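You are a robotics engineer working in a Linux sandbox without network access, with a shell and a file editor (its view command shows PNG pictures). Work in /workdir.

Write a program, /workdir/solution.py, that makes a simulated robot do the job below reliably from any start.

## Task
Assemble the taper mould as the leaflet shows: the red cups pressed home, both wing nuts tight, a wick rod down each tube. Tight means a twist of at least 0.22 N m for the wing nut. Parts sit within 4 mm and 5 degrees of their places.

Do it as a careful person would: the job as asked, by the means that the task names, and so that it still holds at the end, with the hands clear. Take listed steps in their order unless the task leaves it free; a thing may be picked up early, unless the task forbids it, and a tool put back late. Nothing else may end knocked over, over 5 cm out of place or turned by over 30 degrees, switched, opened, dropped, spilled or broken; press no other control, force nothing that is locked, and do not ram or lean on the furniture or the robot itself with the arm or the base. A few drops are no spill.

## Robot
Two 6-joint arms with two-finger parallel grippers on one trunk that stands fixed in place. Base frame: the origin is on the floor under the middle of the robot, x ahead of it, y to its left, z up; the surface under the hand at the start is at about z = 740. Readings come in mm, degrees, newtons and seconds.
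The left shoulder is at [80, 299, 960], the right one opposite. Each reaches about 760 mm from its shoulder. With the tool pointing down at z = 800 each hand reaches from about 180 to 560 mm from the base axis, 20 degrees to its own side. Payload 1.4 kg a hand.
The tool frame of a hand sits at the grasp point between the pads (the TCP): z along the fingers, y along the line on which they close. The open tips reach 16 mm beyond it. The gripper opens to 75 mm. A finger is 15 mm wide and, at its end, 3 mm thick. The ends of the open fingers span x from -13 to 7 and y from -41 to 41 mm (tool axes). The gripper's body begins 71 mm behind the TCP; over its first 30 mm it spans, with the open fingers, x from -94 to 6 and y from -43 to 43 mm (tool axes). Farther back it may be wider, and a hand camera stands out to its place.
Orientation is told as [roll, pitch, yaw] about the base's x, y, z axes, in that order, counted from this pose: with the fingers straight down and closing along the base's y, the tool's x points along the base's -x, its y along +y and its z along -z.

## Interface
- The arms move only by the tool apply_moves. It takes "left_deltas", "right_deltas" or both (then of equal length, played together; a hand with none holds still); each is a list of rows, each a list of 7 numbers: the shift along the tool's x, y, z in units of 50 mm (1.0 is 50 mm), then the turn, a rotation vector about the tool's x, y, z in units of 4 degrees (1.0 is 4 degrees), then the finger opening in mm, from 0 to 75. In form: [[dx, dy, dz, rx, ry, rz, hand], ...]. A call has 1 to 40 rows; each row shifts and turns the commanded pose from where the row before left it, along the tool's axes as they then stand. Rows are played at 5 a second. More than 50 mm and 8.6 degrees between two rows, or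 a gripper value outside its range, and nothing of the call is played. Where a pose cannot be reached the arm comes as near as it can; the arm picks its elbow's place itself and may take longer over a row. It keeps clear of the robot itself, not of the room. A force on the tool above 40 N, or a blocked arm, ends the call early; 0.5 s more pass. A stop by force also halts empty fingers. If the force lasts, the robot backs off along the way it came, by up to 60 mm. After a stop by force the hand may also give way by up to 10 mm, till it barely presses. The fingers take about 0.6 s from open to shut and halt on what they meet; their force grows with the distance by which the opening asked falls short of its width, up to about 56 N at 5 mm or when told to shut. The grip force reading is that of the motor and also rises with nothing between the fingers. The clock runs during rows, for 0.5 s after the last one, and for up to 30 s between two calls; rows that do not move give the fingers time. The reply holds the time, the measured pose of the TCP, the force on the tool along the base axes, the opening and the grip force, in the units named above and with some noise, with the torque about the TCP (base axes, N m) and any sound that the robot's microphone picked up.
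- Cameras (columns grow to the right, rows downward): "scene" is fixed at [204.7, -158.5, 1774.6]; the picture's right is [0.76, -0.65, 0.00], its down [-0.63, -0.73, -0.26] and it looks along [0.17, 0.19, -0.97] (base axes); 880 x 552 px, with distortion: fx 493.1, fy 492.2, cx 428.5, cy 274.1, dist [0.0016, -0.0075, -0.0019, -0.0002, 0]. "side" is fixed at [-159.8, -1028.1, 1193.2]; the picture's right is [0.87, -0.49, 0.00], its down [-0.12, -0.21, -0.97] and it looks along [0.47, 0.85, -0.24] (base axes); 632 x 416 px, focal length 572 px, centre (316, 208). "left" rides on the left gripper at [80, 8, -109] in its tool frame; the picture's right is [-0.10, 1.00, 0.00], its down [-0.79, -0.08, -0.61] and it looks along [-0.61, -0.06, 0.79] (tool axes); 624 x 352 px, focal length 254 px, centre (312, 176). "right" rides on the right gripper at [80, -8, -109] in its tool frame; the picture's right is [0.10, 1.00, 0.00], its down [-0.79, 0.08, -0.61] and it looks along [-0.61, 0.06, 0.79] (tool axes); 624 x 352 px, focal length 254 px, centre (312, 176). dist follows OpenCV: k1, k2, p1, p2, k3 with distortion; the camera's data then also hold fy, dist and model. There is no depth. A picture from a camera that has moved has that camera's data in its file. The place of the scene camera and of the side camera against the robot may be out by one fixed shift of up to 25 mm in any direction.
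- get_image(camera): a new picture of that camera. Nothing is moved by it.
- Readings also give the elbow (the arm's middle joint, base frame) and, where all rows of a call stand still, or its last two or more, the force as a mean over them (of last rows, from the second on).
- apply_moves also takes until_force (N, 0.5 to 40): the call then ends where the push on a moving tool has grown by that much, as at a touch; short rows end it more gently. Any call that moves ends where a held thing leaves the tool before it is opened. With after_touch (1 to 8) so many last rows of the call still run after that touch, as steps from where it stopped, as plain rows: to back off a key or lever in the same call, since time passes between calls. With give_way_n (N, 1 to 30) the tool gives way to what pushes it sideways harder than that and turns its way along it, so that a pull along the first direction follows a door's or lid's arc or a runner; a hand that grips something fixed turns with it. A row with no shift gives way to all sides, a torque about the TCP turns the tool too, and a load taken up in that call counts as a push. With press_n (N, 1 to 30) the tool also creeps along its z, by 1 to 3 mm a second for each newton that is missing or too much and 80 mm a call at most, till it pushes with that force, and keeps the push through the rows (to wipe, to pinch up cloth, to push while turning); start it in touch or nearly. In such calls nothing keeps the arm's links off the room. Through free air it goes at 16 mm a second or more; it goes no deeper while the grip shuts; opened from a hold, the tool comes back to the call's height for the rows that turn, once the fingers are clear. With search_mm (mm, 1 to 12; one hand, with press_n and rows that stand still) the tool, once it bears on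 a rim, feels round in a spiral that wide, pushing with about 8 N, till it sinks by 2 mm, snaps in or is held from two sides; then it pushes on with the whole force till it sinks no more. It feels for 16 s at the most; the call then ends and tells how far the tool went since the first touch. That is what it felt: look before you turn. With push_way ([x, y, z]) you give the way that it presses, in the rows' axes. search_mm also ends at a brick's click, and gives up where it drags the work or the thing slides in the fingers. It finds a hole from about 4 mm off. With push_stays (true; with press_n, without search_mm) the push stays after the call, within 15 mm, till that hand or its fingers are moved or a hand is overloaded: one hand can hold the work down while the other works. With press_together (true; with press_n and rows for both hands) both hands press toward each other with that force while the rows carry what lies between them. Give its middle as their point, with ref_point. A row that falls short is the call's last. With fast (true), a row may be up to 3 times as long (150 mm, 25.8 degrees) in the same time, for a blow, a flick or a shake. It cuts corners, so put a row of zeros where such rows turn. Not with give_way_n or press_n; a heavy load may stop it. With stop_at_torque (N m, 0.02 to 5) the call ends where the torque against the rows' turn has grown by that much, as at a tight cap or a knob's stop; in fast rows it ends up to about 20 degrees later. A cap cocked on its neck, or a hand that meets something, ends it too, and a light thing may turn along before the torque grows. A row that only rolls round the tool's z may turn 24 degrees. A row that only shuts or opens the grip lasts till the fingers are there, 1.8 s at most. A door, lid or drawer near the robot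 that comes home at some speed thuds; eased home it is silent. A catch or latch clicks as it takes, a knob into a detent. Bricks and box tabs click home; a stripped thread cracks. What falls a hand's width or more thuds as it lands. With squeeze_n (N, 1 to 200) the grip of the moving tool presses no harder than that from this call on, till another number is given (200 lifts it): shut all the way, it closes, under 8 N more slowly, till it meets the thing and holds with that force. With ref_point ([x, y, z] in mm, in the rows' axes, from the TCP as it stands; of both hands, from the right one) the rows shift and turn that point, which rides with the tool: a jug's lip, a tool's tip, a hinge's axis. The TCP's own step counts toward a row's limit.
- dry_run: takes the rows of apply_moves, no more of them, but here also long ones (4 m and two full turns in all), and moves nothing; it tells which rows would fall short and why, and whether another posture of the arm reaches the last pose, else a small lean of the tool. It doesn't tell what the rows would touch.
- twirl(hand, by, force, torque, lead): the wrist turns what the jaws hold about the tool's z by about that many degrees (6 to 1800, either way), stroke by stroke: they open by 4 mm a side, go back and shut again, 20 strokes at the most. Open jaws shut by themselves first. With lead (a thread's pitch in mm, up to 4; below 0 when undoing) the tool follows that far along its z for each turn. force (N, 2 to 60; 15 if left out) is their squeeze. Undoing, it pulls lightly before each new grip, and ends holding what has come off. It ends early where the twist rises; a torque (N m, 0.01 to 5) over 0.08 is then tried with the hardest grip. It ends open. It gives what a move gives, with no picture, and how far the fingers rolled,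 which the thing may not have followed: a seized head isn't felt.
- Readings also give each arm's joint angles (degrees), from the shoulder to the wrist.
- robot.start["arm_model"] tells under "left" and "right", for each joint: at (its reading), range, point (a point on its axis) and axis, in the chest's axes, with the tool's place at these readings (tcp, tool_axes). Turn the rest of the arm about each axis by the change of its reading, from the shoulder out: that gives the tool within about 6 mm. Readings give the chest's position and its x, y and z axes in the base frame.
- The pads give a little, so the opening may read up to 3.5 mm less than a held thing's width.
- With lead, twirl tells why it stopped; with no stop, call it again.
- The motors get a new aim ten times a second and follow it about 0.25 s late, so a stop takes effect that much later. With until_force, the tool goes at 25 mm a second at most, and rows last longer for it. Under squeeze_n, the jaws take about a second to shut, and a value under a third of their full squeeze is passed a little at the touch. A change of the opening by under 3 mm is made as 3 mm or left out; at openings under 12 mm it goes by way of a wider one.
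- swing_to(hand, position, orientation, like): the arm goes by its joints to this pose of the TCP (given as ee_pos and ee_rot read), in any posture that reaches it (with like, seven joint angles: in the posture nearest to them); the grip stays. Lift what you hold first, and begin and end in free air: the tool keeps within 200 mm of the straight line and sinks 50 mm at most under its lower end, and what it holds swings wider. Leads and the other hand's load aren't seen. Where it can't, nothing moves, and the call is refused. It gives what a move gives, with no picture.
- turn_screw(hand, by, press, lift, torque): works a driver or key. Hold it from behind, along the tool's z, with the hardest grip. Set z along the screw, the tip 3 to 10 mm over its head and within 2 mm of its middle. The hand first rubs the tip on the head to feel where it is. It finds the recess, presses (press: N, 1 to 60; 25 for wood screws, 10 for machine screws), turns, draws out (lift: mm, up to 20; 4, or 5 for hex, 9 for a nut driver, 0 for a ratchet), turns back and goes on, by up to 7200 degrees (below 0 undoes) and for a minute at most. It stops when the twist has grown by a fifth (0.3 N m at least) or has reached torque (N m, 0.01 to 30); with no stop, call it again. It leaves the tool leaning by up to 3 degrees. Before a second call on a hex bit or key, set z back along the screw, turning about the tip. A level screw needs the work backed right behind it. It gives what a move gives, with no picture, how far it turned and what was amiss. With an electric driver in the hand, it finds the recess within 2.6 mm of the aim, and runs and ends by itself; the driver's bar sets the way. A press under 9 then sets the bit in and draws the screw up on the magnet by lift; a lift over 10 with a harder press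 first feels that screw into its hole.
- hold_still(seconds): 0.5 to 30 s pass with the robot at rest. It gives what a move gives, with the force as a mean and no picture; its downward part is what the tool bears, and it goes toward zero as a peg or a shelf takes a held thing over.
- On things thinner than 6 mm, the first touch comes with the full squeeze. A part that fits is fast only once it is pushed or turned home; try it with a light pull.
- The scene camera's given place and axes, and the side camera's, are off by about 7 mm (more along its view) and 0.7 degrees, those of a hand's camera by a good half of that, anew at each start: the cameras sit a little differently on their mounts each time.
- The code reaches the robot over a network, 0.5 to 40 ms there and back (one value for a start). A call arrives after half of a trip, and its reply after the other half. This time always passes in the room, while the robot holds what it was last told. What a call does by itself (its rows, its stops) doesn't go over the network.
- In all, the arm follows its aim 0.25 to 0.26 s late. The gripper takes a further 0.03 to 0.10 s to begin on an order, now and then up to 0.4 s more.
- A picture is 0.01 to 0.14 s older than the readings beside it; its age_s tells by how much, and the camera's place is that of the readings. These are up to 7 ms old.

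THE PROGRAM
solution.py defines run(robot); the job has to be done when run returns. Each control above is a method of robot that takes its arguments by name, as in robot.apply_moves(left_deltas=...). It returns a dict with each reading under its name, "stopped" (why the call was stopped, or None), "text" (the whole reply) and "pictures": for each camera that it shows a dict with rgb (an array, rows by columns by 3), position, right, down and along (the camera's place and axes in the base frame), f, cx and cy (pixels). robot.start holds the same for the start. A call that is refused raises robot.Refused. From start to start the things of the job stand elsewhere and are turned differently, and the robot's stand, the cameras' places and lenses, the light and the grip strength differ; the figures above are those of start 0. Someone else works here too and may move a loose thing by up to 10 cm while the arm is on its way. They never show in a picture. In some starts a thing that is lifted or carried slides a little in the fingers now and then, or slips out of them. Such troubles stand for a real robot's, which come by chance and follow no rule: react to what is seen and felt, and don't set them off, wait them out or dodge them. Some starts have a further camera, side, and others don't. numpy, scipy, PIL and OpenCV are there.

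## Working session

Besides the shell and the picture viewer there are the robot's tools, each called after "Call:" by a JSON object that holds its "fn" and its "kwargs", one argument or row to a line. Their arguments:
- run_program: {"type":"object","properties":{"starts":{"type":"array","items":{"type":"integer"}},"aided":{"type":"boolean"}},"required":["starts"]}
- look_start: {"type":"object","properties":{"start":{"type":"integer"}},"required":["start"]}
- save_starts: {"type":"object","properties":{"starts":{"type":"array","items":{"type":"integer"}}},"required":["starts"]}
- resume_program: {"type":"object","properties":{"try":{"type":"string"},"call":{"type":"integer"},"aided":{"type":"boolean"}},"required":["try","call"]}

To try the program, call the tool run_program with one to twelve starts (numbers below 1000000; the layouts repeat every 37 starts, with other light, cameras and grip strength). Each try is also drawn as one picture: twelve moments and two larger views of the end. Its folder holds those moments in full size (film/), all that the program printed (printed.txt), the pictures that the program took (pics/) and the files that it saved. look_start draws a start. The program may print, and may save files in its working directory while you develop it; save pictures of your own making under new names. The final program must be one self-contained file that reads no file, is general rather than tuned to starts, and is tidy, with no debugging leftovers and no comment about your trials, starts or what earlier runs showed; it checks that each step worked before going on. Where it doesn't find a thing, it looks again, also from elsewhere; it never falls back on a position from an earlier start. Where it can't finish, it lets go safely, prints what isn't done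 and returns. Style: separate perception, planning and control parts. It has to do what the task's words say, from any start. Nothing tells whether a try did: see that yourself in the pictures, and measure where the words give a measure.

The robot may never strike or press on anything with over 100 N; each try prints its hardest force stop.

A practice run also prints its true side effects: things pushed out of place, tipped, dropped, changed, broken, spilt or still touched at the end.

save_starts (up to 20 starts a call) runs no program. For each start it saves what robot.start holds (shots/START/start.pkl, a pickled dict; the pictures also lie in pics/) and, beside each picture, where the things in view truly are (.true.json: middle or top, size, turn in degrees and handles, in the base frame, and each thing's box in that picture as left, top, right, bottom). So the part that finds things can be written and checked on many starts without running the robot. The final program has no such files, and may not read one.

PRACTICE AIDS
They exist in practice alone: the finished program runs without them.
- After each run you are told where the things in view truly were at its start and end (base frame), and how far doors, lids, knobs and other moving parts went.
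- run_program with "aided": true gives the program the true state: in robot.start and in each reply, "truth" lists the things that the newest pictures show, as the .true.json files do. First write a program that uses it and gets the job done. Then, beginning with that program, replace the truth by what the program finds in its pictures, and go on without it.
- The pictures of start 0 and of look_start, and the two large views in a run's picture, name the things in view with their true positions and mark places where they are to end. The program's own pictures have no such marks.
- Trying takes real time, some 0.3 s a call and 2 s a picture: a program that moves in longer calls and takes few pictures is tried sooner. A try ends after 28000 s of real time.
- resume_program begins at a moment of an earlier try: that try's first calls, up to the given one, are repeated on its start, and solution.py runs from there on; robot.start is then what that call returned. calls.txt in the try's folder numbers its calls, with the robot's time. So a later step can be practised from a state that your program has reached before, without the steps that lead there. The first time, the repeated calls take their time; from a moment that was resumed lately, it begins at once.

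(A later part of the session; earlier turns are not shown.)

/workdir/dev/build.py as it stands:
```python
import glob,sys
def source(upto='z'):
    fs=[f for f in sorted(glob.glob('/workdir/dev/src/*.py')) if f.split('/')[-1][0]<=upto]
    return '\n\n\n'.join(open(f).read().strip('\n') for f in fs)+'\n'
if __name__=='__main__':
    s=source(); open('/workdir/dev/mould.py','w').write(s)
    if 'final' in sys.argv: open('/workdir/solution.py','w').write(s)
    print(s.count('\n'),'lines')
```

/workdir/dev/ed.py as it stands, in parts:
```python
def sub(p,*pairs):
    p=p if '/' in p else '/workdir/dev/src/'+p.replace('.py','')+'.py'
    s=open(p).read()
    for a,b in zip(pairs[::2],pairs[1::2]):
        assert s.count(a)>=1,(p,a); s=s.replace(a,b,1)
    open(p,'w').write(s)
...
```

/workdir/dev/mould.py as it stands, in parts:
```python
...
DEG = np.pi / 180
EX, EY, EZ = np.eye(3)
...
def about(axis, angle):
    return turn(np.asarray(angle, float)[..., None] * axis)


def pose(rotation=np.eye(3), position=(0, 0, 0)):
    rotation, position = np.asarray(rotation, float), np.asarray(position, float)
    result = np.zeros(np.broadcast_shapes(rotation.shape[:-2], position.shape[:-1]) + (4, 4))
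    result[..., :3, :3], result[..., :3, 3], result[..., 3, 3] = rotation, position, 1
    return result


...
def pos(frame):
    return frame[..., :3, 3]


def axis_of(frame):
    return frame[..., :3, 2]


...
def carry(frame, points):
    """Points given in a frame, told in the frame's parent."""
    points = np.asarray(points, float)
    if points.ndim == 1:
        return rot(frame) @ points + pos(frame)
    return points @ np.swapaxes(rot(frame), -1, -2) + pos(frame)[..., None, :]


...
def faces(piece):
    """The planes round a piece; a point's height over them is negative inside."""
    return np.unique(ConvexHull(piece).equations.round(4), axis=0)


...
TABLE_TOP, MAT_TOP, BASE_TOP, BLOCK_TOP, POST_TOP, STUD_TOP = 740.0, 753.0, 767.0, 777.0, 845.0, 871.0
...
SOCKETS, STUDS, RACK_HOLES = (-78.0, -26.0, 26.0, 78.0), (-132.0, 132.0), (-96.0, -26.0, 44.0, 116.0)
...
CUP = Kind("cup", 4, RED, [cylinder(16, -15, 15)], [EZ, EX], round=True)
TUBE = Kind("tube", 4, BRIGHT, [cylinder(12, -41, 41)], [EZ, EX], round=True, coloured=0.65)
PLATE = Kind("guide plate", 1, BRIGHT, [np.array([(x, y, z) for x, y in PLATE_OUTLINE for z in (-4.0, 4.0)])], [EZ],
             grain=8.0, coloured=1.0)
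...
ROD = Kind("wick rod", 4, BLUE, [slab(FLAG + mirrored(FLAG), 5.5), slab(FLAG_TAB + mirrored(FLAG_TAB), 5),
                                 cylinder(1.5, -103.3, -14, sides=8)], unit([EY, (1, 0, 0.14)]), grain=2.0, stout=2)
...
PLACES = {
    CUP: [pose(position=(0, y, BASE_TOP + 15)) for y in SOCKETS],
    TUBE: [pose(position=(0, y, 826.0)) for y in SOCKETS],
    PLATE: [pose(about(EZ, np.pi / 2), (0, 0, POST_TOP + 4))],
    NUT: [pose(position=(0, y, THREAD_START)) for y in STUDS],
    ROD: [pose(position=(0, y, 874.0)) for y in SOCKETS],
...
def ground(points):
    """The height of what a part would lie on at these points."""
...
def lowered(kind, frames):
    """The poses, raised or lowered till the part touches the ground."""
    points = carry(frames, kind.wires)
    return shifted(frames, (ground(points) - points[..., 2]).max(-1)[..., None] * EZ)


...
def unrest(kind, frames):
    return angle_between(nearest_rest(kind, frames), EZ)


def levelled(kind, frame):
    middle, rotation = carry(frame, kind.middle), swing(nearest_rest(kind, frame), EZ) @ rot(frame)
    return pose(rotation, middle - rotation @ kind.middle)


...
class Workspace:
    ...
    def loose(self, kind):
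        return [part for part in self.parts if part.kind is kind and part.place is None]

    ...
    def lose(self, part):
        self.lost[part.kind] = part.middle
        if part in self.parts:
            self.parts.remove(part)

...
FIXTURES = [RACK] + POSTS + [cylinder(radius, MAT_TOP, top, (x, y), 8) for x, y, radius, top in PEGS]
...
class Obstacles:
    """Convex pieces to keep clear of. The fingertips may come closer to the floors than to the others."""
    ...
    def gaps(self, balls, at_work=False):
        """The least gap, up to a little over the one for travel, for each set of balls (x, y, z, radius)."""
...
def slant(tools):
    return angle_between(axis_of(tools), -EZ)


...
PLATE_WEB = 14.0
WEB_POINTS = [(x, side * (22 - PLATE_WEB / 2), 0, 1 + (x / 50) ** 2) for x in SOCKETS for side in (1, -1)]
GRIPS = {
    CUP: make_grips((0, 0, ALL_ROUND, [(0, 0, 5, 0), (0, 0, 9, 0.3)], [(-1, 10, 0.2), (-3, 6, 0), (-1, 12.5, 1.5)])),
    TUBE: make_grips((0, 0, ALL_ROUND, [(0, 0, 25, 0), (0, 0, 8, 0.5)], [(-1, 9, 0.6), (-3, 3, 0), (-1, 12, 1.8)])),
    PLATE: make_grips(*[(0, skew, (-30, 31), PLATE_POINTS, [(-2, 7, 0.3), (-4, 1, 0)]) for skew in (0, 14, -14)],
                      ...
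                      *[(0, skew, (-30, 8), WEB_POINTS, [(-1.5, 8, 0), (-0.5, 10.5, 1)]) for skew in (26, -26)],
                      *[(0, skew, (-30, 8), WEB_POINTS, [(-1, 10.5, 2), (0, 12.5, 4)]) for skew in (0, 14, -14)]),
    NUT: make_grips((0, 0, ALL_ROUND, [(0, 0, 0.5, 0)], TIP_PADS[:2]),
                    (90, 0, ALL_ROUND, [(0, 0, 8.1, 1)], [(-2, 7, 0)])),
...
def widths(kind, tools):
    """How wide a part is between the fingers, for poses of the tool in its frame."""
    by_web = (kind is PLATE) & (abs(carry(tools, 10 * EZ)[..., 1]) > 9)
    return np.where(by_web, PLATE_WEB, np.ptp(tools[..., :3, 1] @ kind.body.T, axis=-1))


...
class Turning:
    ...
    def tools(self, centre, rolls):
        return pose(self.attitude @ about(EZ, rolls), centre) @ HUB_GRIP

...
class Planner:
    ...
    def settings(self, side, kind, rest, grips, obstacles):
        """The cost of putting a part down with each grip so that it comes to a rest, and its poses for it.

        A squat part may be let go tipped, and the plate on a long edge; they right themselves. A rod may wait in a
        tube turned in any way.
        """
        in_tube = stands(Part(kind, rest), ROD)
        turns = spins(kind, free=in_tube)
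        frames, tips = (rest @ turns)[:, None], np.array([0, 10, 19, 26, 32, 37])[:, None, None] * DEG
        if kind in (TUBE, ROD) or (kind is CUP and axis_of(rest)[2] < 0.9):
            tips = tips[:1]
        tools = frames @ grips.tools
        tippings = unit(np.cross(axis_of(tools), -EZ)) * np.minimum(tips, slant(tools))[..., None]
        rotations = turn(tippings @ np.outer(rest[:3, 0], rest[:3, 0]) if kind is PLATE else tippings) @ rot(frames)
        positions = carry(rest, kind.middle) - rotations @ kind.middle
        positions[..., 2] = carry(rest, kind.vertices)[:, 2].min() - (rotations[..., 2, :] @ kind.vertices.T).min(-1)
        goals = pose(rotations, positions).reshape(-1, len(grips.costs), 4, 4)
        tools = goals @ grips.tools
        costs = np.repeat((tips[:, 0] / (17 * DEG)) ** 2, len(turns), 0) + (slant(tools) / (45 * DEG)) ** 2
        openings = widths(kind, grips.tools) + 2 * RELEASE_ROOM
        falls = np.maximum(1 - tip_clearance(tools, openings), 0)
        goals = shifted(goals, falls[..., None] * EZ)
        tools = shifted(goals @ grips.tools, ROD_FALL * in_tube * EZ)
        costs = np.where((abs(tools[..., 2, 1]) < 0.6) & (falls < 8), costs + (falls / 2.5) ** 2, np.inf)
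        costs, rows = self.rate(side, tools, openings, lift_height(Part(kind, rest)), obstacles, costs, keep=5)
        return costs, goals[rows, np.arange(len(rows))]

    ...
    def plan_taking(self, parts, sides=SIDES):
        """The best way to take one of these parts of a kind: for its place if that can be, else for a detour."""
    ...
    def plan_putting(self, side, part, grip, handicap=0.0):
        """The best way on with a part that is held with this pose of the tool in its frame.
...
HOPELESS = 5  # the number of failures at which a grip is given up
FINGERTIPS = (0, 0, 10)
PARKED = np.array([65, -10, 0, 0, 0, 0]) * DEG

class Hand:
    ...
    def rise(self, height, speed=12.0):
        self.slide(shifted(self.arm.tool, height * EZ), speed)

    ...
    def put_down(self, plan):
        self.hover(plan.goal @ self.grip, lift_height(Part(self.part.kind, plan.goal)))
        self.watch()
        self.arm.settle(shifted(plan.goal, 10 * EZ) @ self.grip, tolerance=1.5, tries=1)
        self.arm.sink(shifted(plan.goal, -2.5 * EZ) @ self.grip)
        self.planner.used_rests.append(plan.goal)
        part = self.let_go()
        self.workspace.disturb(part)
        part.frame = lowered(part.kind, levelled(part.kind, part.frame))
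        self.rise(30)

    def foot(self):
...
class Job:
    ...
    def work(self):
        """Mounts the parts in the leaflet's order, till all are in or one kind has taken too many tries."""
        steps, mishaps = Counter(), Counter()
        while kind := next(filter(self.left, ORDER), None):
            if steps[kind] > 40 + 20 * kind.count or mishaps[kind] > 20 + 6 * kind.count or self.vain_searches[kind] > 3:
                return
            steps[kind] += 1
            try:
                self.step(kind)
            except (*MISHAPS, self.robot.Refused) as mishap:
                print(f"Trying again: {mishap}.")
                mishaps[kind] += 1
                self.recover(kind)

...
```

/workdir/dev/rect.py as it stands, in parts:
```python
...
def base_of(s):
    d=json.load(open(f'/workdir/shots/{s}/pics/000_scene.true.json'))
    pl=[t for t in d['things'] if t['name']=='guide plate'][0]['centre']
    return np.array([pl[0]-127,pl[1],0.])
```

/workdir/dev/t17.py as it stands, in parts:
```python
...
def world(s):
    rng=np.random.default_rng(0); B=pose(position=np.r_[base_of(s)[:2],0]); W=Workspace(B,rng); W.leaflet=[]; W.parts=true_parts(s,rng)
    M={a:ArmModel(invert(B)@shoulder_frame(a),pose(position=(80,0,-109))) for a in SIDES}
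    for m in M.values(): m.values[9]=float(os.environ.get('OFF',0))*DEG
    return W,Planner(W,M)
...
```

```bash
cd /workdir/dev; cat ed.py; cat t95.py; cat off.py; grep -n "" /workdir/runs/038_start183/calls.txt | sed -n '325,420p' | cut -c1-150
```

```text
def sub(p,*pairs):
    p=p if '/' in p else '/workdir/dev/src/'+p.replace('.py','')+'.py'
    s=open(p).read()
    for a,b in zip(pairs[::2],pairs[1::2]):
        assert s.count(a)>=1,(p,a); s=s.replace(a,b,1)
    open(p,'w').write(s)
def between(p,a,b,new):
    p=p if '/' in p else '/workdir/dev/src/'+p.replace('.py','')+'.py'
    s=open(p).read(); i=s.index(a); j=len(s) if b is None else s.index(b,i+1); open(p,'w').write(s[:i]+new+s[j:])
from off import *
import time,glob
run='038_start183'; base=(460,-20)
def ws():
    W=Workspace(pose(position=np.r_[base,0]),np.random.default_rng(0))
    for k in (CUP,TUBE):
        for i in range(4): W.parts.append(Part(k,PLACES[k][i],place=i,fast=True,checked=True))
    W.prepare(located(run,'007_scene',base),'scene'); return W
def show(p): return f' {p.middle} ax {axis_of(p.frame)*100} yaw {yaw_of(p.frame)/DEG:.0f} c{p.clarity:.2f} n{len(p.views)}'
def V(W,n):
    v=located(run,n,base); W.prepare(v,n.split('_')[1]); return v
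for names in (['392_left','395_right','399_right'],['404_left','406_left','409_right'],['397_right','404_left'],['412_left','399_right']):
    W=ws(); W.sought=PLATE; W.take_in(V(W,'402_scene')); W.sought=None; p=W.loose(PLATE)[0]; print('scene',show(p)); W.clearest(PLATE); print('sharp',show(p))
    t=time.time(); W.refit_plate(p,p.views[-1:]+[V(W,n) for n in names]); print('refit',show(p),f'{time.time()-t:.1f}s'); W.clearest(PLATE); print('sharp',show(p))
n=0
for f in sorted(glob.glob(f'/workdir/runs/{run}/pics/4??_*t.json'))[:40]:
    v=V(W,os.path.basename(f)[:-5]); sh,q=evidence(v,p,W.screens(p))
    if sh>.5: print(os.path.basename(f),f'{sh:.2f} {q:.2f} {outline_share(v,p,W.screens(p)):.2f} scale {v.scale(p.middle):.1f}')
for names in (['358_right','367_left','373_right'],['369_left','375_right','353_right']):
  for x,roll in((87,0),(80,30),(92,-30)):
    W=ws(); p=Part(PLATE,lowered(PLATE,pose(about(EZ,np.pi/2)@about(EX,roll*DEG),(x,4,770))))
    W.refit_plate(p,[V(W,n) for n in names]); print('lean',show(p)); W.clearest(PLATE); print('sharp',show(p))
"""offline views from a run's pics"""
import json,sys,os
sys.path.insert(0,'/workdir/dev')
from mould import *
np.set_printoptions(precision=1,suppress=True,linewidth=200)
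def pic(run,name):
    p=f'/workdir/runs/{run}/pics/{name}'; d=json.load(open(p+'.json')); d['rgb']=cv2.imread(p+'.png')[...,::-1].copy(); return d
def located(run,name,base,hold=None):
    rng=np.random.default_rng(0); d=pic(run,name); v=View(d,invert(pose(position=np.r_[base,0])))
    read=v.camera
    if 'scene' in name:
        v.camera=fit_camera([v],board_edges,v.camera,spread(20,1.5),(10,6,3,3)).frame
    else:
        v.free[235:,130:500]=0; v.free[140:,200:420]=0
        v.hide([carry(PLACES[TUBE][i],TUBE.pieces[0]) for i in range(4)],1)
        f=locate_camera(v,spread(15,4),rng); v.camera=f.frame; v.fit=f
    v.mat_colour=mat_colour(v); v.read=read
    return v
325:325 664.9 s get_image
326:326 672.1 s apply_moves
327:327 677.6 s apply_moves
328:328 677.6 s get_image
329:329 680.9 s apply_moves
330:330 680.9 s get_image
331:331 684.7 s apply_moves
332:332 684.7 s get_image
333:333 686.6 s apply_moves
334:334 686.6 s get_image
335:335 689.0 s apply_moves
336:336 691.1 s apply_moves
337:337 693.3 s apply_moves
338:338 696.2 s apply_moves
339:339 698.1 s apply_moves
340:340 700.1 s apply_moves
341:341 701.6 s apply_moves
342:342 703.5 s apply_moves
343:343 704.4 s swing_to
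344:344 711.5 s apply_moves
345:345 718.4 s apply_moves
346:346 718.5 s get_image
347:347 726.0 s apply_moves
348:348 732.5 s apply_moves
349:349 732.5 s get_image
350:350 739.6 s apply_moves
351:351 739.6 s get_image
352:352 745.8 s apply_moves
353:353 745.8 s get_image
354:354 751.2 s apply_moves
355:355 751.2 s get_image
356:356 759.1 s apply_moves
357:357 759.1 s get_image
358:358 761.4 s apply_moves
359:359 761.4 s get_image
360:360 768.9 s apply_moves
361:361 773.6 s apply_moves
362:362 773.6 s get_image
363:363 778.8 s apply_moves
364:364 784.2 s apply_moves
365:365 784.3 s get_image
366:366 785.6 s swing_to
367:367 791.1 s apply_moves
368:368 797.6 s apply_moves
369:369 797.6 s get_image
370:370 800.1 s apply_moves
371:371 800.1 s get_image
372:372 806.7 s apply_moves
373:373 811.4 s apply_moves
374:374 811.4 s get_image
375:375 819.6 s apply_moves
376:376 819.6 s get_image
377:377 827.2 s apply_moves
378:378 827.3 s get_image
379:379 832.1 s apply_moves
380:380 838.4 s apply_moves
381:381 838.4 s get_image
382:382 845.3 s apply_moves
383:383 851.8 s apply_moves
384:384 851.8 s get_image
385:385 858.9 s apply_moves
386:386 865.1 s apply_moves
387:387 865.1 s get_image
388:388 866.4 s swing_to
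389:389 872.5 s apply_moves
390:390 876.1 s apply_moves
391:391 876.1 s get_image
392:392 880.2 s apply_moves
393:393 884.4 s apply_moves
394:394 884.4 s get_image
395:395 889.7 s apply_moves
396:396 889.7 s get_image
397:397 892.8 s apply_moves
398:398 899.0 s apply_moves
399:399 899.0 s get_image
400:400 904.1 s apply_moves
401:401 904.1 s get_image
402:402 907.2 s apply_moves
403:403 913.1 s apply_moves
404:404 913.1 s get_image
405:405 919.4 s apply_moves
406:406 925.4 s apply_moves
407:407 925.4 s get_image
408:408 931.7 s apply_moves
409:409 935.1 s apply_moves
410:410 935.1 s get_image
411:411 939.0 s apply_moves
412:412 939.7 s swing_to
413:413 942.2 s apply_moves
414:414 942.2 s get_image
415:415 943.9 s apply_moves
416:416 945.7 s apply_moves
417:417 953.4 s apply_moves
418:418 953.4 s get_image
419:419 961.0 s apply_moves
420:420 961.1 s get_image
```

```bash
cd /workdir/dev; cat src/o_nuts.py; cat /workdir/runs/038_start183/printed.txt | head -30;  cat /workdir/runs/038_start176/printed.txt | head -30; cat t93.py
```

```text
# ======================================================================================================
# Control: tightening a wing nut
# ======================================================================================================

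SEATING_TORQUE, FINAL_TORQUE = 0.15, 0.48  # N m; the final one is as read, with the wrist's own friction
MOST_STROKES = 22


class NutTurner:
    """Runs a nut down its stud in half turns, and tightens it."""

    def __init__(self, hand, nut, plan):
        self.hand, self.arm, self.nut, self.plan = hand, hand.arm, nut, plan

    @property
    def roll(self):
        return self.plan.roll(self.arm.tool)

    def joints(self, rolls, lift):
        return self.arm.model.solve(self.plan.tools(pos(self.nut.frame) + lift * EZ, rolls))[0]

    def sweep(self, roll, lift, **options):
        rolls = np.linspace(self.roll, roll, int(abs(roll - self.roll) / (5 * DEG)) + 2)[1:]
        return self.arm.follow(self.joints(rolls, lift), 34, **options)

    def note_turn(self, angle):
        x, y, height = pos(self.nut.frame)
        height = max(height + THREAD_PITCH * angle / (2 * np.pi), THREAD_END)
        self.nut.frame = pose(about(EZ, angle) @ rot(self.nut.frame), (x, y, height))

    def wrench(self):
        """Turns on in small steps with the hardest grip. Tells whether the nut became tight."""
        self.hand.shut(200)
        for roll in np.arange(self.roll, -SWEEP - 12 * DEG, -4 * DEG)[1:]:
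            check(self.arm.play([self.joints(roll, -1.0) + self.arm.bias] * 3))
            if self.arm.moment[2] > FINAL_TORQUE:
                return True
        return False

    def stroke(self, squeeze):
        """Grips the nut, turns it as far as the wrist goes and lets go. Tells whether it is tight."""
        arm = self.arm
        if self.hand.shut(squeeze) < 10:
            arm.rest(opening=WING_ROOM)
            raise Interrupted("the fingers missed the nut on its stud")
        start, by_wings = self.roll, arm.width > 30
        seated = self.sweep(-SWEEP + 5 * DEG, -1.5, stop_at_torque=SEATING_TORQUE)
        tight = bool(seated) and not by_wings and self.wrench()
        self.note_turn(self.roll - start + (arm.width > 30) * np.pi / 2)
        check(arm.rest(opening=WING_ROOM))
        return tight

    def run(self):
        arm, nut, plan = self.arm, self.nut, self.plan
        self.hand.hover(plan.tools(pos(nut.frame), plan.first_roll(nut)), 25.0, WING_ROOM)
        self.hand.workspace.confirm(nut, self.hand.observe())
        if abs(plan.first_roll(nut) - self.roll) > 10 * DEG:
            check(self.sweep(plan.first_roll(nut), 25.0))
        tool = plan.tools(pos(nut.frame), plan.first_roll(nut))
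        arm.settle(shifted(tool, 16 * EZ), FINGERTIPS, tolerance=1.0, tries=2)
        arm.sink(shifted(tool, -1 * EZ), FINGERTIPS, step=3.0)
        for count in range(MOST_STROKES):
            if self.stroke(12 if count < 2 else 25):
                break
            check(self.sweep(plan.first_roll(nut), 0.5))
        else:
            raise Interrupted("the nut doesn't get tight")
        self.hand.rise(30)
        nut.frame[2, 3] = THREAD_END
        self.hand.workspace.confirm(nut, self.hand.observe())
        nut.fast = nut.frame[2, 3] < THREAD_END + 3
Trying again: stopped in row 6 (right hand): the held thing left the tool; the commanded pose is now the measured one.
Trying again: the part isn't where it was.
Trying again: the fingers shut to 12.2 mm on the guide plate.
Trying again: a guide plate is nowhere to be seen.
Trying again: a guide plate is nowhere to be seen.
Trying again: a guide plate is nowhere to be seen.
Trying again: no way to take a guide plate.
Trying again: no way to take a guide plate.
Trying again: a guide plate is nowhere to be seen.
Trying again: a guide plate is nowhere to be seen.
Trying again: a guide plate is nowhere to be seen.
Trying again: a guide plate is nowhere to be seen.
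Trying again: a guide plate is nowhere to be seen.
Trying again: a guide plate is nowhere to be seen.
Trying again: a guide plate is nowhere to be seen.
Trying again: a guide plate is nowhere to be seen.
Trying again: a guide plate is nowhere to be seen.
Trying again: a guide plate is nowhere to be seen.
Trying again: a guide plate is nowhere to be seen.
Trying again: a guide plate is nowhere to be seen.
Trying again: a guide plate is nowhere to be seen.
Trying again: a guide plate is nowhere to be seen.
Trying again: a guide plate is nowhere to be seen.
Trying again: a guide plate is nowhere to be seen.
Trying again: a guide plate is nowhere to be seen.
Trying again: a guide plate is nowhere to be seen.
Trying again: a guide plate is nowhere to be seen.
Not done: 1 x guide plate, 2 x wing nut, 4 x wick rod
Trying again: stopped in row 6 (right hand): the held thing left the tool; the commanded pose is now the measured one.
Trying again: stopped in row 19 (left hand): the held thing left the tool; the commanded pose is now the measured one.
Trying again: no way to take a tube.
Trying again: no way to take a tube.
Trying again: no way to take a tube.
Trying again: no way to take a tube.
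Trying again: no way to take a tube.
Trying again: no way to take a tube.
Trying again: no way to take a tube.
Trying again: no way to take a tube.
Trying again: no way to take a tube.
Trying again: no way to take a tube.
Trying again: no way to take a tube.
Trying again: no way to take a tube.
Trying again: no way to take a tube.
Trying again: no way to take a tube.
Trying again: no way to take a tube.
Trying again: no way to take a tube.
Trying again: no way to take a tube.
Trying again: no way to take a tube.
Trying again: no way to take a tube.
Trying again: no way to take a tube.
Trying again: no way to take a tube.
Trying again: no way to take a tube.
Trying again: no way to take a tube.
Trying again: no way to take a tube.
Trying again: no way to take a tube.
Trying again: no way to take a tube.
Trying again: no way to take a tube.
Trying again: no way to take a tube.
"""carry paths"""
from t17 import *
def carry_path(P,side,part,tool,grip,goal,h):
    m=P.models[side]; start=m.solve(shifted(tool,lift_height(part)*EZ))[0]; end=raised(m,m.solve(goal@grip)[0],h)
    pts=part.kind.wires; lee=30*(part.kind is TUBE); load=carry(invert(grip),pts*(1,1,1+lee/abs(pts[:,2]).max()))
    path=route(m,start,end,widths(part.kind,grip),load,P.obstacles(but=part))
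    return pos(m.tool(np.r_[start[None],path])@invert(grip)),(end-start)/DEG
if __name__=='__main__':
  for s in map(int,sys.argv[1:]):
    W,P=world(s); b=base_of(s)
    for k in (CUP,TUBE):
        n=0
        while W.free_places(k) and n<14:
            n+=1; tk=P.plan_taking(W.loose(k)); part=tk.part; W.parts.remove(part); W.held=part; pt=P.plan_putting(tk.side,part,tk.grip); W.held=None
            h=lift_height(Part(k,pt.goal)) if pt.place is None else ENTRY[k]+6+30*(k is TUBE)
            c,dj=carry_path(P,tk.side,part,tk.tool,tk.grip,pt.goal,h); W.parts.append(part)
            a,e=c[0,:2],c[-1,:2]; t=np.clip((c[:,:2]-a)@(e-a)/((e-a)@(e-a)+1e-6),0,1); off=norm(c[:,:2]-a-t[:,None]*(e-a)).max()
            print(s,k.name,tk.side,c[0].round(),c[-1].round(),f'off {off:.0f} minx {c[:,0].min():.0f} maxy {abs(c[:,1]).max():.0f} top {c[:,2].max():.0f} len {norm(np.diff(c,axis=0)).sum():.0f}',dj.round())
            if os.environ.get('V') and part.tilt>.5: print(c[::3].round().T)
            if pt.place is None:
                f=pt.goal; P.used_rests.append(f)
                if k is CUP and axis_of(f)[2]>.7: f=pose(swing(axis_of(f),EZ)@rot(f),pos(f))
                part.frame=lowered(k,levelled(k,f))
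            else: part.frame,part.place,part.fast=pt.goal,pt.place,True; P.used_rests=[]
```

```bash
cd /workdir/dev; python3 - <<'EOF'
from ed import *
sub('i_plans',
"""WEB_POINTS = [(x, side * (22 - PLATE_WEB / 2), 0, 1 + (x / 50) ** 2) for x in SOCKETS for side in (1, -1)]
""",
"""WEB_POINTS = [(x, side * (22 - PLATE_WEB / 2), 0, 1 + (x / 50) ** 2) for x in SOCKETS for side in (1, -1)]
# A plate that stands on a long edge is taken by its faces.
FACE_POINTS = {skew: [(x, -np.sign(skew) * 17, 0, (x / 50) ** 2) for x in (-104, -52, 0, 52, 104)] for skew in (90, -90)}
""",
"""                      *[(0, skew, (-30, 8), WEB_POINTS, [(-1, 10.5, 2), (0, 12.5, 4)]) for skew in (0, 14, -14)]),
""",
"""                      *[(0, skew, (-30, 8), WEB_POINTS, [(-1, 10.5, 2), (0, 12.5, 4)]) for skew in (0, 14, -14)],
                      *[(0, skew, (-30, 31), points, [(-1, 9, 0)]) for skew, points in FACE_POINTS.items()]),
""",
"""    by_web = (kind is PLATE) & (abs(carry(tools, 10 * EZ)[..., 1]) > 9)
""",
"""    by_web = (kind is PLATE) & (abs(carry(tools, 10 * EZ)[..., 1]) > 9) & (abs(tools[..., 1, 1]) > 0.7)
""",
"""        frames, tips = (rest @ turns)[:, None], np.array([0, 10, 19, 26, 32, 37])[:, None, None] * DEG
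        if kind in (TUBE, ROD) or (kind is CUP and axis_of(rest)[2] < 0.9):
            tips = tips[:1]
""",
"""        frames, tips = (rest @ turns)[:, None], np.array([0, 10, 19, 26, 32, 37, 56, 63])[:, None, None] * DEG
        lies = kind in (TUBE, ROD) or (kind is CUP and axis_of(rest)[2] < 0.9)
        tips = tips[:1] if lies else tips if kind is PLATE else tips[:-2]
""")
sub('n_hand',
"""        part.frame = lowered(part.kind, levelled(part.kind, part.frame))
        self.rise(30)
""",
"""        if unrest(part.kind, part.frame) > TOPPLING:
            self.workspace.lose(part)
        part.frame = lowered(part.kind, levelled(part.kind, part.frame))
        self.rise(30)
""",
"""FINGERTIPS = (0, 0, 10)
""","""TOPPLING = 48 * DEG  # a part that is let go more tipped than this has to be found anew
FINGERTIPS = (0, 0, 10)
""")
sub('p_job',
"""            if steps[kind] > 40 + 20 * kind.count or mishaps[kind] > 20 + 6 * kind.count or self.vain_searches[kind] > 3:
                return
""",
"""            too_long = steps[kind] > 40 + 20 * kind.count or mishaps[kind] > 20 + 6 * kind.count
            if too_long or self.vain_searches[kind] > 3:
                return
""")
EOF
python3 build.py; cat t17.py | head -40
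cat > t98.py <<'EOF'
# Monte Carlo: leaning / on-edge plates
from t17 import *
import time
rng=np.random.default_rng(int(sys.argv[1])); N=int(sys.argv[2])
def lean_on(x0,top,side,roll,y,yaw):
    # plate whose underside touches the edge (x0, top) and foot on the ground
    R=about(EZ,np.pi/2+yaw)@about(EX,side*roll*DEG)
    best=None
    for x in x0+side*np.arange(-10,60,.5):
        f=pose(R,(x,y,770)); f=lowered(PLATE,f); P=carry(f,PLATE.wires); 
        if P[:,2].min()<MAT_TOP+.5 or (P[:,2].min()<BASE_TOP+.5 and x0<35): return f
cases=[]
for n in range(N):
    s=int(rng.integers(37)); W,P=world(s)
    for k in (CUP,TUBE):
        for i,p in enumerate([p for p in W.parts if p.kind is k]): p.place,p.frame,p.fast=i,PLACES[k][i],True
    plate=W.loose(PLATE)[0]
    while True:
        x,y,yaw,roll=rng.uniform(-110,120),rng.normal(0,25),rng.normal(0,6)*DEG,rng.choice([0,0,90,rng.uniform(-70,70),rng.uniform(-35,35)])
        f=lowered(PLATE,pose(about(EZ,np.pi/2+yaw)@about(EX,roll*DEG),(x,y,770))); V=carry(f,PLATE.wires); gap=V[:,2]-ground(V)
        if Obstacles([q for p in W.parts if p is not plate for q in p.pieces]+FIXTURES,[]).gaps(np.pad(V,((0,0),(0,1)))[None])[0]<.5: continue
        T=V[gap<1.0][:,:2]
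        try: ok=(faces(T+rng.normal(size=T.shape)*.01)@np.r_[pos(f)[:2],1]).max()<0
        except Exception: ok=False
        if ok: break
    plate.frame=f; t=time.process_time(); tk=P.plan_taking([plate]); msg=''
    if np.isfinite(tk.cost):
        W.parts.remove(plate); W.held=plate; pt=P.plan_putting(tk.side,plate,tk.grip); W.held=None
        msg=f'{tk.side} open {tk.opening:.0f} slant {slant(tk.tool)/DEG:.0f} put {pt.place} {pt.cost:.0f}'+(f' tip {unrest(PLATE,pt.goal)/DEG:.0f} {pos(pt.goal).round()}' if pt.goal is not None else '')
    print(s,base_of(s),pos(f).round(),f'yaw {yaw/DEG:.0f} roll {roll:.0f} cost {tk.cost:.0f} cpu {time.process_time()-t:.1f}',msg,flush=True)
EOF
export OMP_NUM_THREADS=1; (timeout 280 python3 t98.py 1 22 > tmp_a.txt 2>&1 &) ; timeout 280 python3 t98.py 2 22 > tmp_b.txt 2>&1; sleep 5; cat tmp_a.txt tmp_b.txt
```

```text
2993 lines
"""planner on true layouts"""
from t14 import *
def true_parts(s,rng):
    P=[]
    for t in truth(s):
        k=kind_of(t); c=t['c']
        if k is None: continue
        if k is ROD: f=racked_rod(c[0])
        elif k is PLATE: f=resting_plate()
        elif k is NUT:
            R=about(EZ,t['yaw']*DEG)@about(EX,t['tilt']*DEG)
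            if t['tilt'] in(95,153,154): R=R@about(EZ,22*DEG)
            f=lowered(k,pose(R,c-R@[0,0,5]))
        elif t['tilt']<5: f=pose(position=c)
        else:
            out=np.array([np.sign(c[0]),0,0.]) if abs(c[1])<385 and abs(c[0])>160 else EY
            if s==5 and k is TUBE and c[0]>160: out=heading(25*DEG)
            if k is TUBE: f=pose(swing(EZ,out),c)
            else: f=pose(turn(np.cross(EZ,out)*t['tilt']*DEG),c)
        P.append(Part(k,f))
    return P
def world(s):
    rng=np.random.default_rng(0); B=pose(position=np.r_[base_of(s)[:2],0]); W=Workspace(B,rng); W.leaflet=[]; W.parts=true_parts(s,rng)
    M={a:ArmModel(invert(B)@shoulder_frame(a),pose(position=(80,0,-109))) for a in SIDES}
    for m in M.values(): m.values[9]=float(os.environ.get('OFF',0))*DEG
    return W,Planner(W,M)
if __name__=='__main__':
  kinds=[k for k in(CUP,TUBE,PLATE,NUT,ROD)]; only=os.environ.get("K")
  for s in map(int,sys.argv[1:]):
    W,P=world(s); t0=time.time(); o=f'{s} {base_of(s)[:2].astype(int)}'
    for k in kinds:
        o+=" "+k.name.split()[-1][0].upper()+":"; n=0
        if only and o[-2] not in only:
            for p,i in zip(W.loose(k),W.free_places(k)): p.frame=PLACES[k][i]; p.place=i; p.fast=True
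        while (W.free_places(k) or any(p.slack for p in W.parts)) and n<14:
            n+=1; free=W.free_places(k); tk=P.plan_taking([p for p in W.parts if p.slack] or W.loose(k))
            if not np.isfinite(tk.cost):
                o+=' FAIL'+str([(p.middle[:2].astype(int).tolist(),round(p.tilt/DEG)) for p in W.loose(k)])
                for p,i in zip(W.loose(k),W.free_places(k)): p.frame=PLACES[k][i]; p.place=i; p.fast=True
                break
17 [510. -70.   0.] [109.   8. 789.] yaw -8 roll 90 cost 58 cpu 3.4 right open 24 slant 30 put None 27 tip 55 [-120.   -0.  773.]
30 [ 460. -120.    0.] [-74.  -1. 757.] yaw 1 roll 0 cost 4 cpu 0.9 right open 60 slant 0 put 0 1 tip 0 [  0.   0. 849.]
15 [460. -20.   0.] [-91.  12. 757.] yaw 6 roll 0 cost 3 cpu 0.8 right open 60 slant 15 put 0 0 tip 0 [  0.   0. 849.]
1 [510.  30.   0.] [ 63. -36. 775.] yaw 0 roll 90 cost 41 cpu 4.6 right open 24 slant 30 put None 29 tip 55 [-120.  -30.  773.]
28 [510. -70.   0.] [-110.   -9.  757.] yaw 4 roll 0 cost 4 cpu 0.7 right open 60 slant 8 put 0 2 tip 0 [  0.   0. 849.]
33 [510.  30.   0.] [115. -28. 771.] yaw 7 roll 0 cost 18 cpu 3.4 left open 61 slant 20 put 0 12 tip 0 [  0.   0. 849.]
29 [510. -20.   0.] [-91.  -6. 757.] yaw 7 roll 0 cost 6 cpu 0.7 right open 60 slant 15 put 0 3 tip 0 [  0.   0. 849.]
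0 [460.  30.   0.] [-91.  38. 775.] yaw 1 roll 90 cost 32 cpu 5.2 left open 24 slant 0 put None 23 tip 56 [-105.  -75.  773.]
12 [ 510. -120.    0.] [-85. -18. 775.] yaw -5 roll 90 cost 32 cpu 4.2 right open 24 slant 0 put None 23 tip 56 [-120.  120.  773.]
16 [460.  30.   0.] [102.   2. 789.] yaw -3 roll 90 cost 38 cpu 4.7 right open 24 slant 15 put None 24 tip 54 [-105. -120.  773.]
4 [510. -20.   0.] [-37.  -4. 788.] yaw -2 roll 90 cost 73 cpu 2.9 right open 24 slant 8 put None 26 tip 56 [-105. -105.  773.]
27 [ 460. -120.    0.] [ 61.  -6. 775.] yaw 7 roll 90 cost 33 cpu 3.6 right open 24 slant 15 put None 23 tip 54 [-120.  120.  773.]
16 [460.  30.   0.] [-73. -64. 775.] yaw 6 roll 90 cost 32 cpu 5.1 left open 24 slant 0 put None 23 tip 56 [-105.  -75.  773.]
34 [510.  80.   0.] [ 68.  20. 775.] yaw -3 roll 90 cost 85 cpu 3.2 left open 24 slant 30 put None 27 tip 55 [-105.   45.  773.]
10 [460.  30.   0.] [ 68. -12. 771.] yaw -6 roll 0 cost 6 cpu 0.6 left open 60 slant 15 put 0 4 tip 0 [  0.   0. 849.]
3 [510. -20.   0.] [-59. -21. 775.] yaw 6 roll 90 cost 36 cpu 4.6 left open 24 slant 15 put None 25 tip 54 [-120.  -60.  773.]
34 [510.  80.   0.] [-90.   8. 757.] yaw -5 roll 0 cost 4 cpu 0.8 left open 60 slant 15 put 0 1 tip 0 [  0.   0. 849.]
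24 [510.  80.   0.] [-105.   -4.  757.] yaw 6 roll 0 cost 4 cpu 0.7 left open 60 slant 15 put 0 1 tip 0 [  0.   0. 849.]
33 [510.  30.   0.] [-76.  38. 775.] yaw 0 roll 90 cost 34 cpu 4.6 left open 24 slant 0 put None 25 tip 56 [-120.  -30.  773.]
9 [510. -70.   0.] [-108.    1.  757.] yaw -3 roll 0 cost 4 cpu 0.7 right open 60 slant 8 put 0 2 tip 0 [  0.   0. 849.]
22 [460.  30.   0.] [-109.   -5.  757.] yaw 4 roll 0 cost 3 cpu 0.8 left open 60 slant 8 put 0 1 tip 0 [  0.   0. 849.]
30 [ 460. -120.    0.] [-67.  19. 757.] yaw 2 roll 0 cost 17 cpu 4.3 right open 30 slant 0 put None 11 tip 0 [-120.  120.  758.]
5 [ 460. -120.    0.] [-89. -45. 757.] yaw -3 roll 0 cost 3 cpu 0.9 right open 60 slant 0 put 0 1 tip 0 [  0.   0. 849.]
15 [460. -20.   0.] [-68.  -5. 757.] yaw -3 roll 0 cost 17 cpu 3.8 right open 30 slant 0 put None 11 tip 0 [-120.   60.  758.]
10 [460.  30.   0.] [  1. -10. 781.] yaw 2 roll 0 cost 17 cpu 3.3 right open 60 slant 23 put None 13 tip 0 [-120.  -30.  758.]
8 [460. -20.   0.] [-83.  -6. 758.] yaw 1 roll -2 cost 4 cpu 0.8 right open 60 slant 8 put 0 1 tip 0 [  0.   0. 849.]
24 [510.  80.   0.] [ 48.  22. 775.] yaw 2 roll 90 cost 41 cpu 3.4 left open 24 slant 23 put None 27 tip 58 [-120.    0.  774.]
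31 [410. -70.   0.] [-74.   3. 775.] yaw -6 roll 90 cost 35 cpu 5.1 left open 24 slant 8 put None 25 tip 56 [-120.  120.  773.]
12 [ 510. -120.    0.] [106.  20. 789.] yaw 1 roll 90 cost inf cpu 0.3 
14 [510.  30.   0.] [ 37. -47. 788.] yaw -2 roll 90 cost 40 cpu 3.2 right open 24 slant 15 put None 26 tip 54 [-120.  -30.  773.]
36 [460.  30.   0.] [-91. -22. 757.] yaw 5 roll 0 cost 3 cpu 0.8 left open 60 slant 8 put 0 1 tip 0 [  0.   0. 849.]
36 [460.  30.   0.] [106.  20. 771.] yaw -12 roll 0 cost 4 cpu 0.6 left open 61 slant 20 put 0 1 tip 0 [  0.   0. 849.]
11 [410. -20.   0.] [ 62. -52. 757.] yaw -1 roll 0 cost 17 cpu 4.3 right open 30 slant 0 put None 11 tip 0 [-120.   60.  757.]
22 [460.  30.   0.] [ 68. -35. 775.] yaw -4 roll 90 cost 35 cpu 4.8 right open 24 slant 15 put None 23 tip 54 [-120.  -30.  773.]
0 [460.  30.   0.] [-77.  17. 757.] yaw -6 roll 0 cost 3 cpu 0.9 left open 60 slant 15 put 0 0 tip 0 [  0.   0. 849.]
28 [510. -70.   0.] [ 68.   8. 789.] yaw 16 roll 90 cost inf cpu 0.3 
19 [ 460. -120.    0.] [ 62.  15. 775.] yaw 6 roll 90 cost 33 cpu 3.5 right open 24 slant 15 put None 23 tip 54 [-120.  120.  773.]
31 [410. -70.   0.] [-97.   7. 757.] yaw -2 roll 0 cost 3 cpu 0.9 right open 60 slant 0 put 0 1 tip 0 [  0.   0. 849.]
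23 [510. -70.   0.] [-47.  -0. 769.] yaw 3 roll -34 cost 22 cpu 4.9 left open 30 slant 34 put None 13 tip 0 [-120.   -0.  760.]
9 [510. -70.   0.] [-71.   9. 757.] yaw 0 roll 0 cost 18 cpu 3.5 right open 30 slant 0 put None 12 tip 0 [-120.   75.  758.]
23 [510. -70.   0.] [ 51. -49. 775.] yaw 1 roll 90 cost 38 cpu 3.3 right open 24 slant 8 put None 24 tip 56 [-105.  -90.  773.]
3 [510. -20.   0.] [-101.   48.  757.] yaw 1 roll 0 cost 7 cpu 0.7 right open 60 slant 23 put 0 3 tip 0 [  0.   0. 849.]
20 [510. -70.   0.] [ 71.  -7. 775.] yaw -2 roll 90 cost 38 cpu 3.4 right open 24 slant 23 put None 27 tip 58 [-105.  -90.  774.]
```

```bash
cd /workdir/dev; cat t91.py; export OMP_NUM_THREADS=1; (timeout 400 python3 t90.py rod 48 1 > tmp_a.txt 2>&1 &) ; (timeout 200 python3 t90.py nut 36 1; timeout 200 python3 t90.py tube 36 1) > tmp_b.txt 2>&1; sleep 20; cat tmp_a.txt tmp_b.txt
```

```text
from t90 import *
def wire_grips(part,margin=-0.5):
    yaw,skew,tilt,d=grid((0,180,20,-20,160,200),(0,-12,12,-24,24,-36,36),range(-48,49,8),(-24,-40,-56,-72,-88))
    R=tool_attitudes(yaw+np.arctan2(*axis_of(part.frame)[1::-1])/DEG,skew,tilt)
    pts=carry(part.frame,d[:,None]*EZ)
    # lowest pad corner 3 mm inside
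    low=FINGER_PAD[(R@FINGER_PAD.T)[:,2].argmin(1)]
    tools=pose(R,pts)@pose(position=-low)
    tools=shifted(tools,(0.3-tip_clearance(tools,10.+0*d))[:,None]*EZ)
    return Grips(invert(part.frame)@tools,abs(skew)/12.+abs(d)/40.)
runs=sorted(glob.glob('/workdir/runs/037_start*'))
for n in range(N):
    run=runs[n%12]; job,_,base=load_ck(stage_ck(run)); W=job.workspace; W.held=None; P=job.planner
    for q in W.loose(kind)[:1]: W.parts.remove(q)
    part=Part(kind,None,assurance=1.0); part.frame=fallen(W,part); W.parts.append(part)
    T=P.plan_taking([part])
    if T.cost>60:
        ob=P.obstacles(but=part); s=f'{run[-3:]} {base[:2]} mid {part.middle[:2]} ax {axis_of(part.frame)[:2]} cost {T.cost:.0f} take'
        for g in [GRIPS[kind],pinches(part,True)]: s+=' %.0f'%min(P.takings(side,part,g,ob)[0].min(initial=np.inf) if len(g.costs) else np.inf for side in SIDES)
        if kind is ROD:
            g=wire_grips(part); tools=part.frame@g.tools
            s+=' wire %.0f'%min(P.rate(side,tools[:,None],12.,30,ob,g.costs[:,None],keep=60)[0][0] for side in SIDES)
        print(s,flush=True)
162 [510.  30.] mid [ 77.6 -56.1 755.8] axis [-0.6 -0.8  0. ] cost inf cpu 1.0
163 [460. -20.] mid [111.9 -21.3 755.8] axis [ 0.7 -0.7  0. ] cost 69 cpu 1.0
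163 [460. -20.] mid [100.9  56.4 755.8] axis [0.5 0.9 0. ] cost 77 cpu 1.5
168 [510. -70.] mid [134.4 -66.7 755.8] axis [-0. -1.  0.] cost 67 cpu 0.8
170 [460.  30.] mid [  10.7 -351.9  768.6] axis [ 1.  -0.1  0.1] cost 90 cpu 1.1
162 [510.  30.] mid [ -23.8 -289.3  768.6] axis [1.  0.1 0.1] cost 80 cpu 1.3
165 [510. -70.] mid [ 65.   63.5 760.6] axis [ 1.   0.  -0.1] cost inf cpu 0.3
171 [510. -70.] mid [ 77.6  -3.1 760.6] axis [-0.3 -0.9 -0.1] cost inf cpu 0.3
162 [510.  30.] mid [ 66.9 -79.8 760.6] axis [ 1.   0.2 -0.1] cost inf cpu 0.3
nut inf 0.08333333333333333 >60 0.08333333333333333 >30 0.1111111111111111
tube inf 0.0 >60 0.0 >30 0.0
```

```bash
cd /workdir/runs; for r in 035 037; do for d in ${r}_start*; do echo "$d $(grep -c 'TAKE' $d/log.txt) takes: $(grep -E 'TAKE|left the tool' $d/log.txt | grep -v INTERR | awk '/TAKE/{k=$5} /left the tool/{printf "%s@%s ", k, $7}') | $(tail -1 $d/printed.txt)"; done; done
```

```text
035_start148 21 takes:  | done True
035_start149 43 takes: nut@4 nut@1 nut@1 rod@1  | done True
035_start150 24 takes: nut@9 nut@1 rod@6  | done True
035_start151 29 takes:  | done True
035_start152 28 takes:  | done True
035_start153 21 takes:  | done True
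035_start154 24 takes: nut@27 nut@19 nut@20 nut@3 nut@29  | done True
035_start155 29 takes: nut@8 nut@1 nut@1  | done True
035_start156 29 takes: nut@5  | done True
035_start157 29 takes: nut@5  | done True
035_start158 24 takes: nut@1  | done True
035_start159 24 takes:  | done True
037_start160 22 takes: cup@7 nut@23 nut@29 nut@26 nut@23 nut@27  | done True
037_start161 27 takes: nut@5 nut@1  | done True
037_start162 30 takes:  | done True
037_start163 22 takes:  | done True
037_start164 23 takes: nut@9  | done True
037_start165 34 takes: nut@5 nut@4  | RuntimeError('time cap')
037_start166 25 takes:  | done True
037_start167 24 takes: nut@29 nut@1  | done True
037_start168 26 takes: nut@29  | done True
037_start169 21 takes: cup@9  | done True
037_start170 26 takes:  | done True
037_start171 30 takes: nut@4 nut@1  | done True
```

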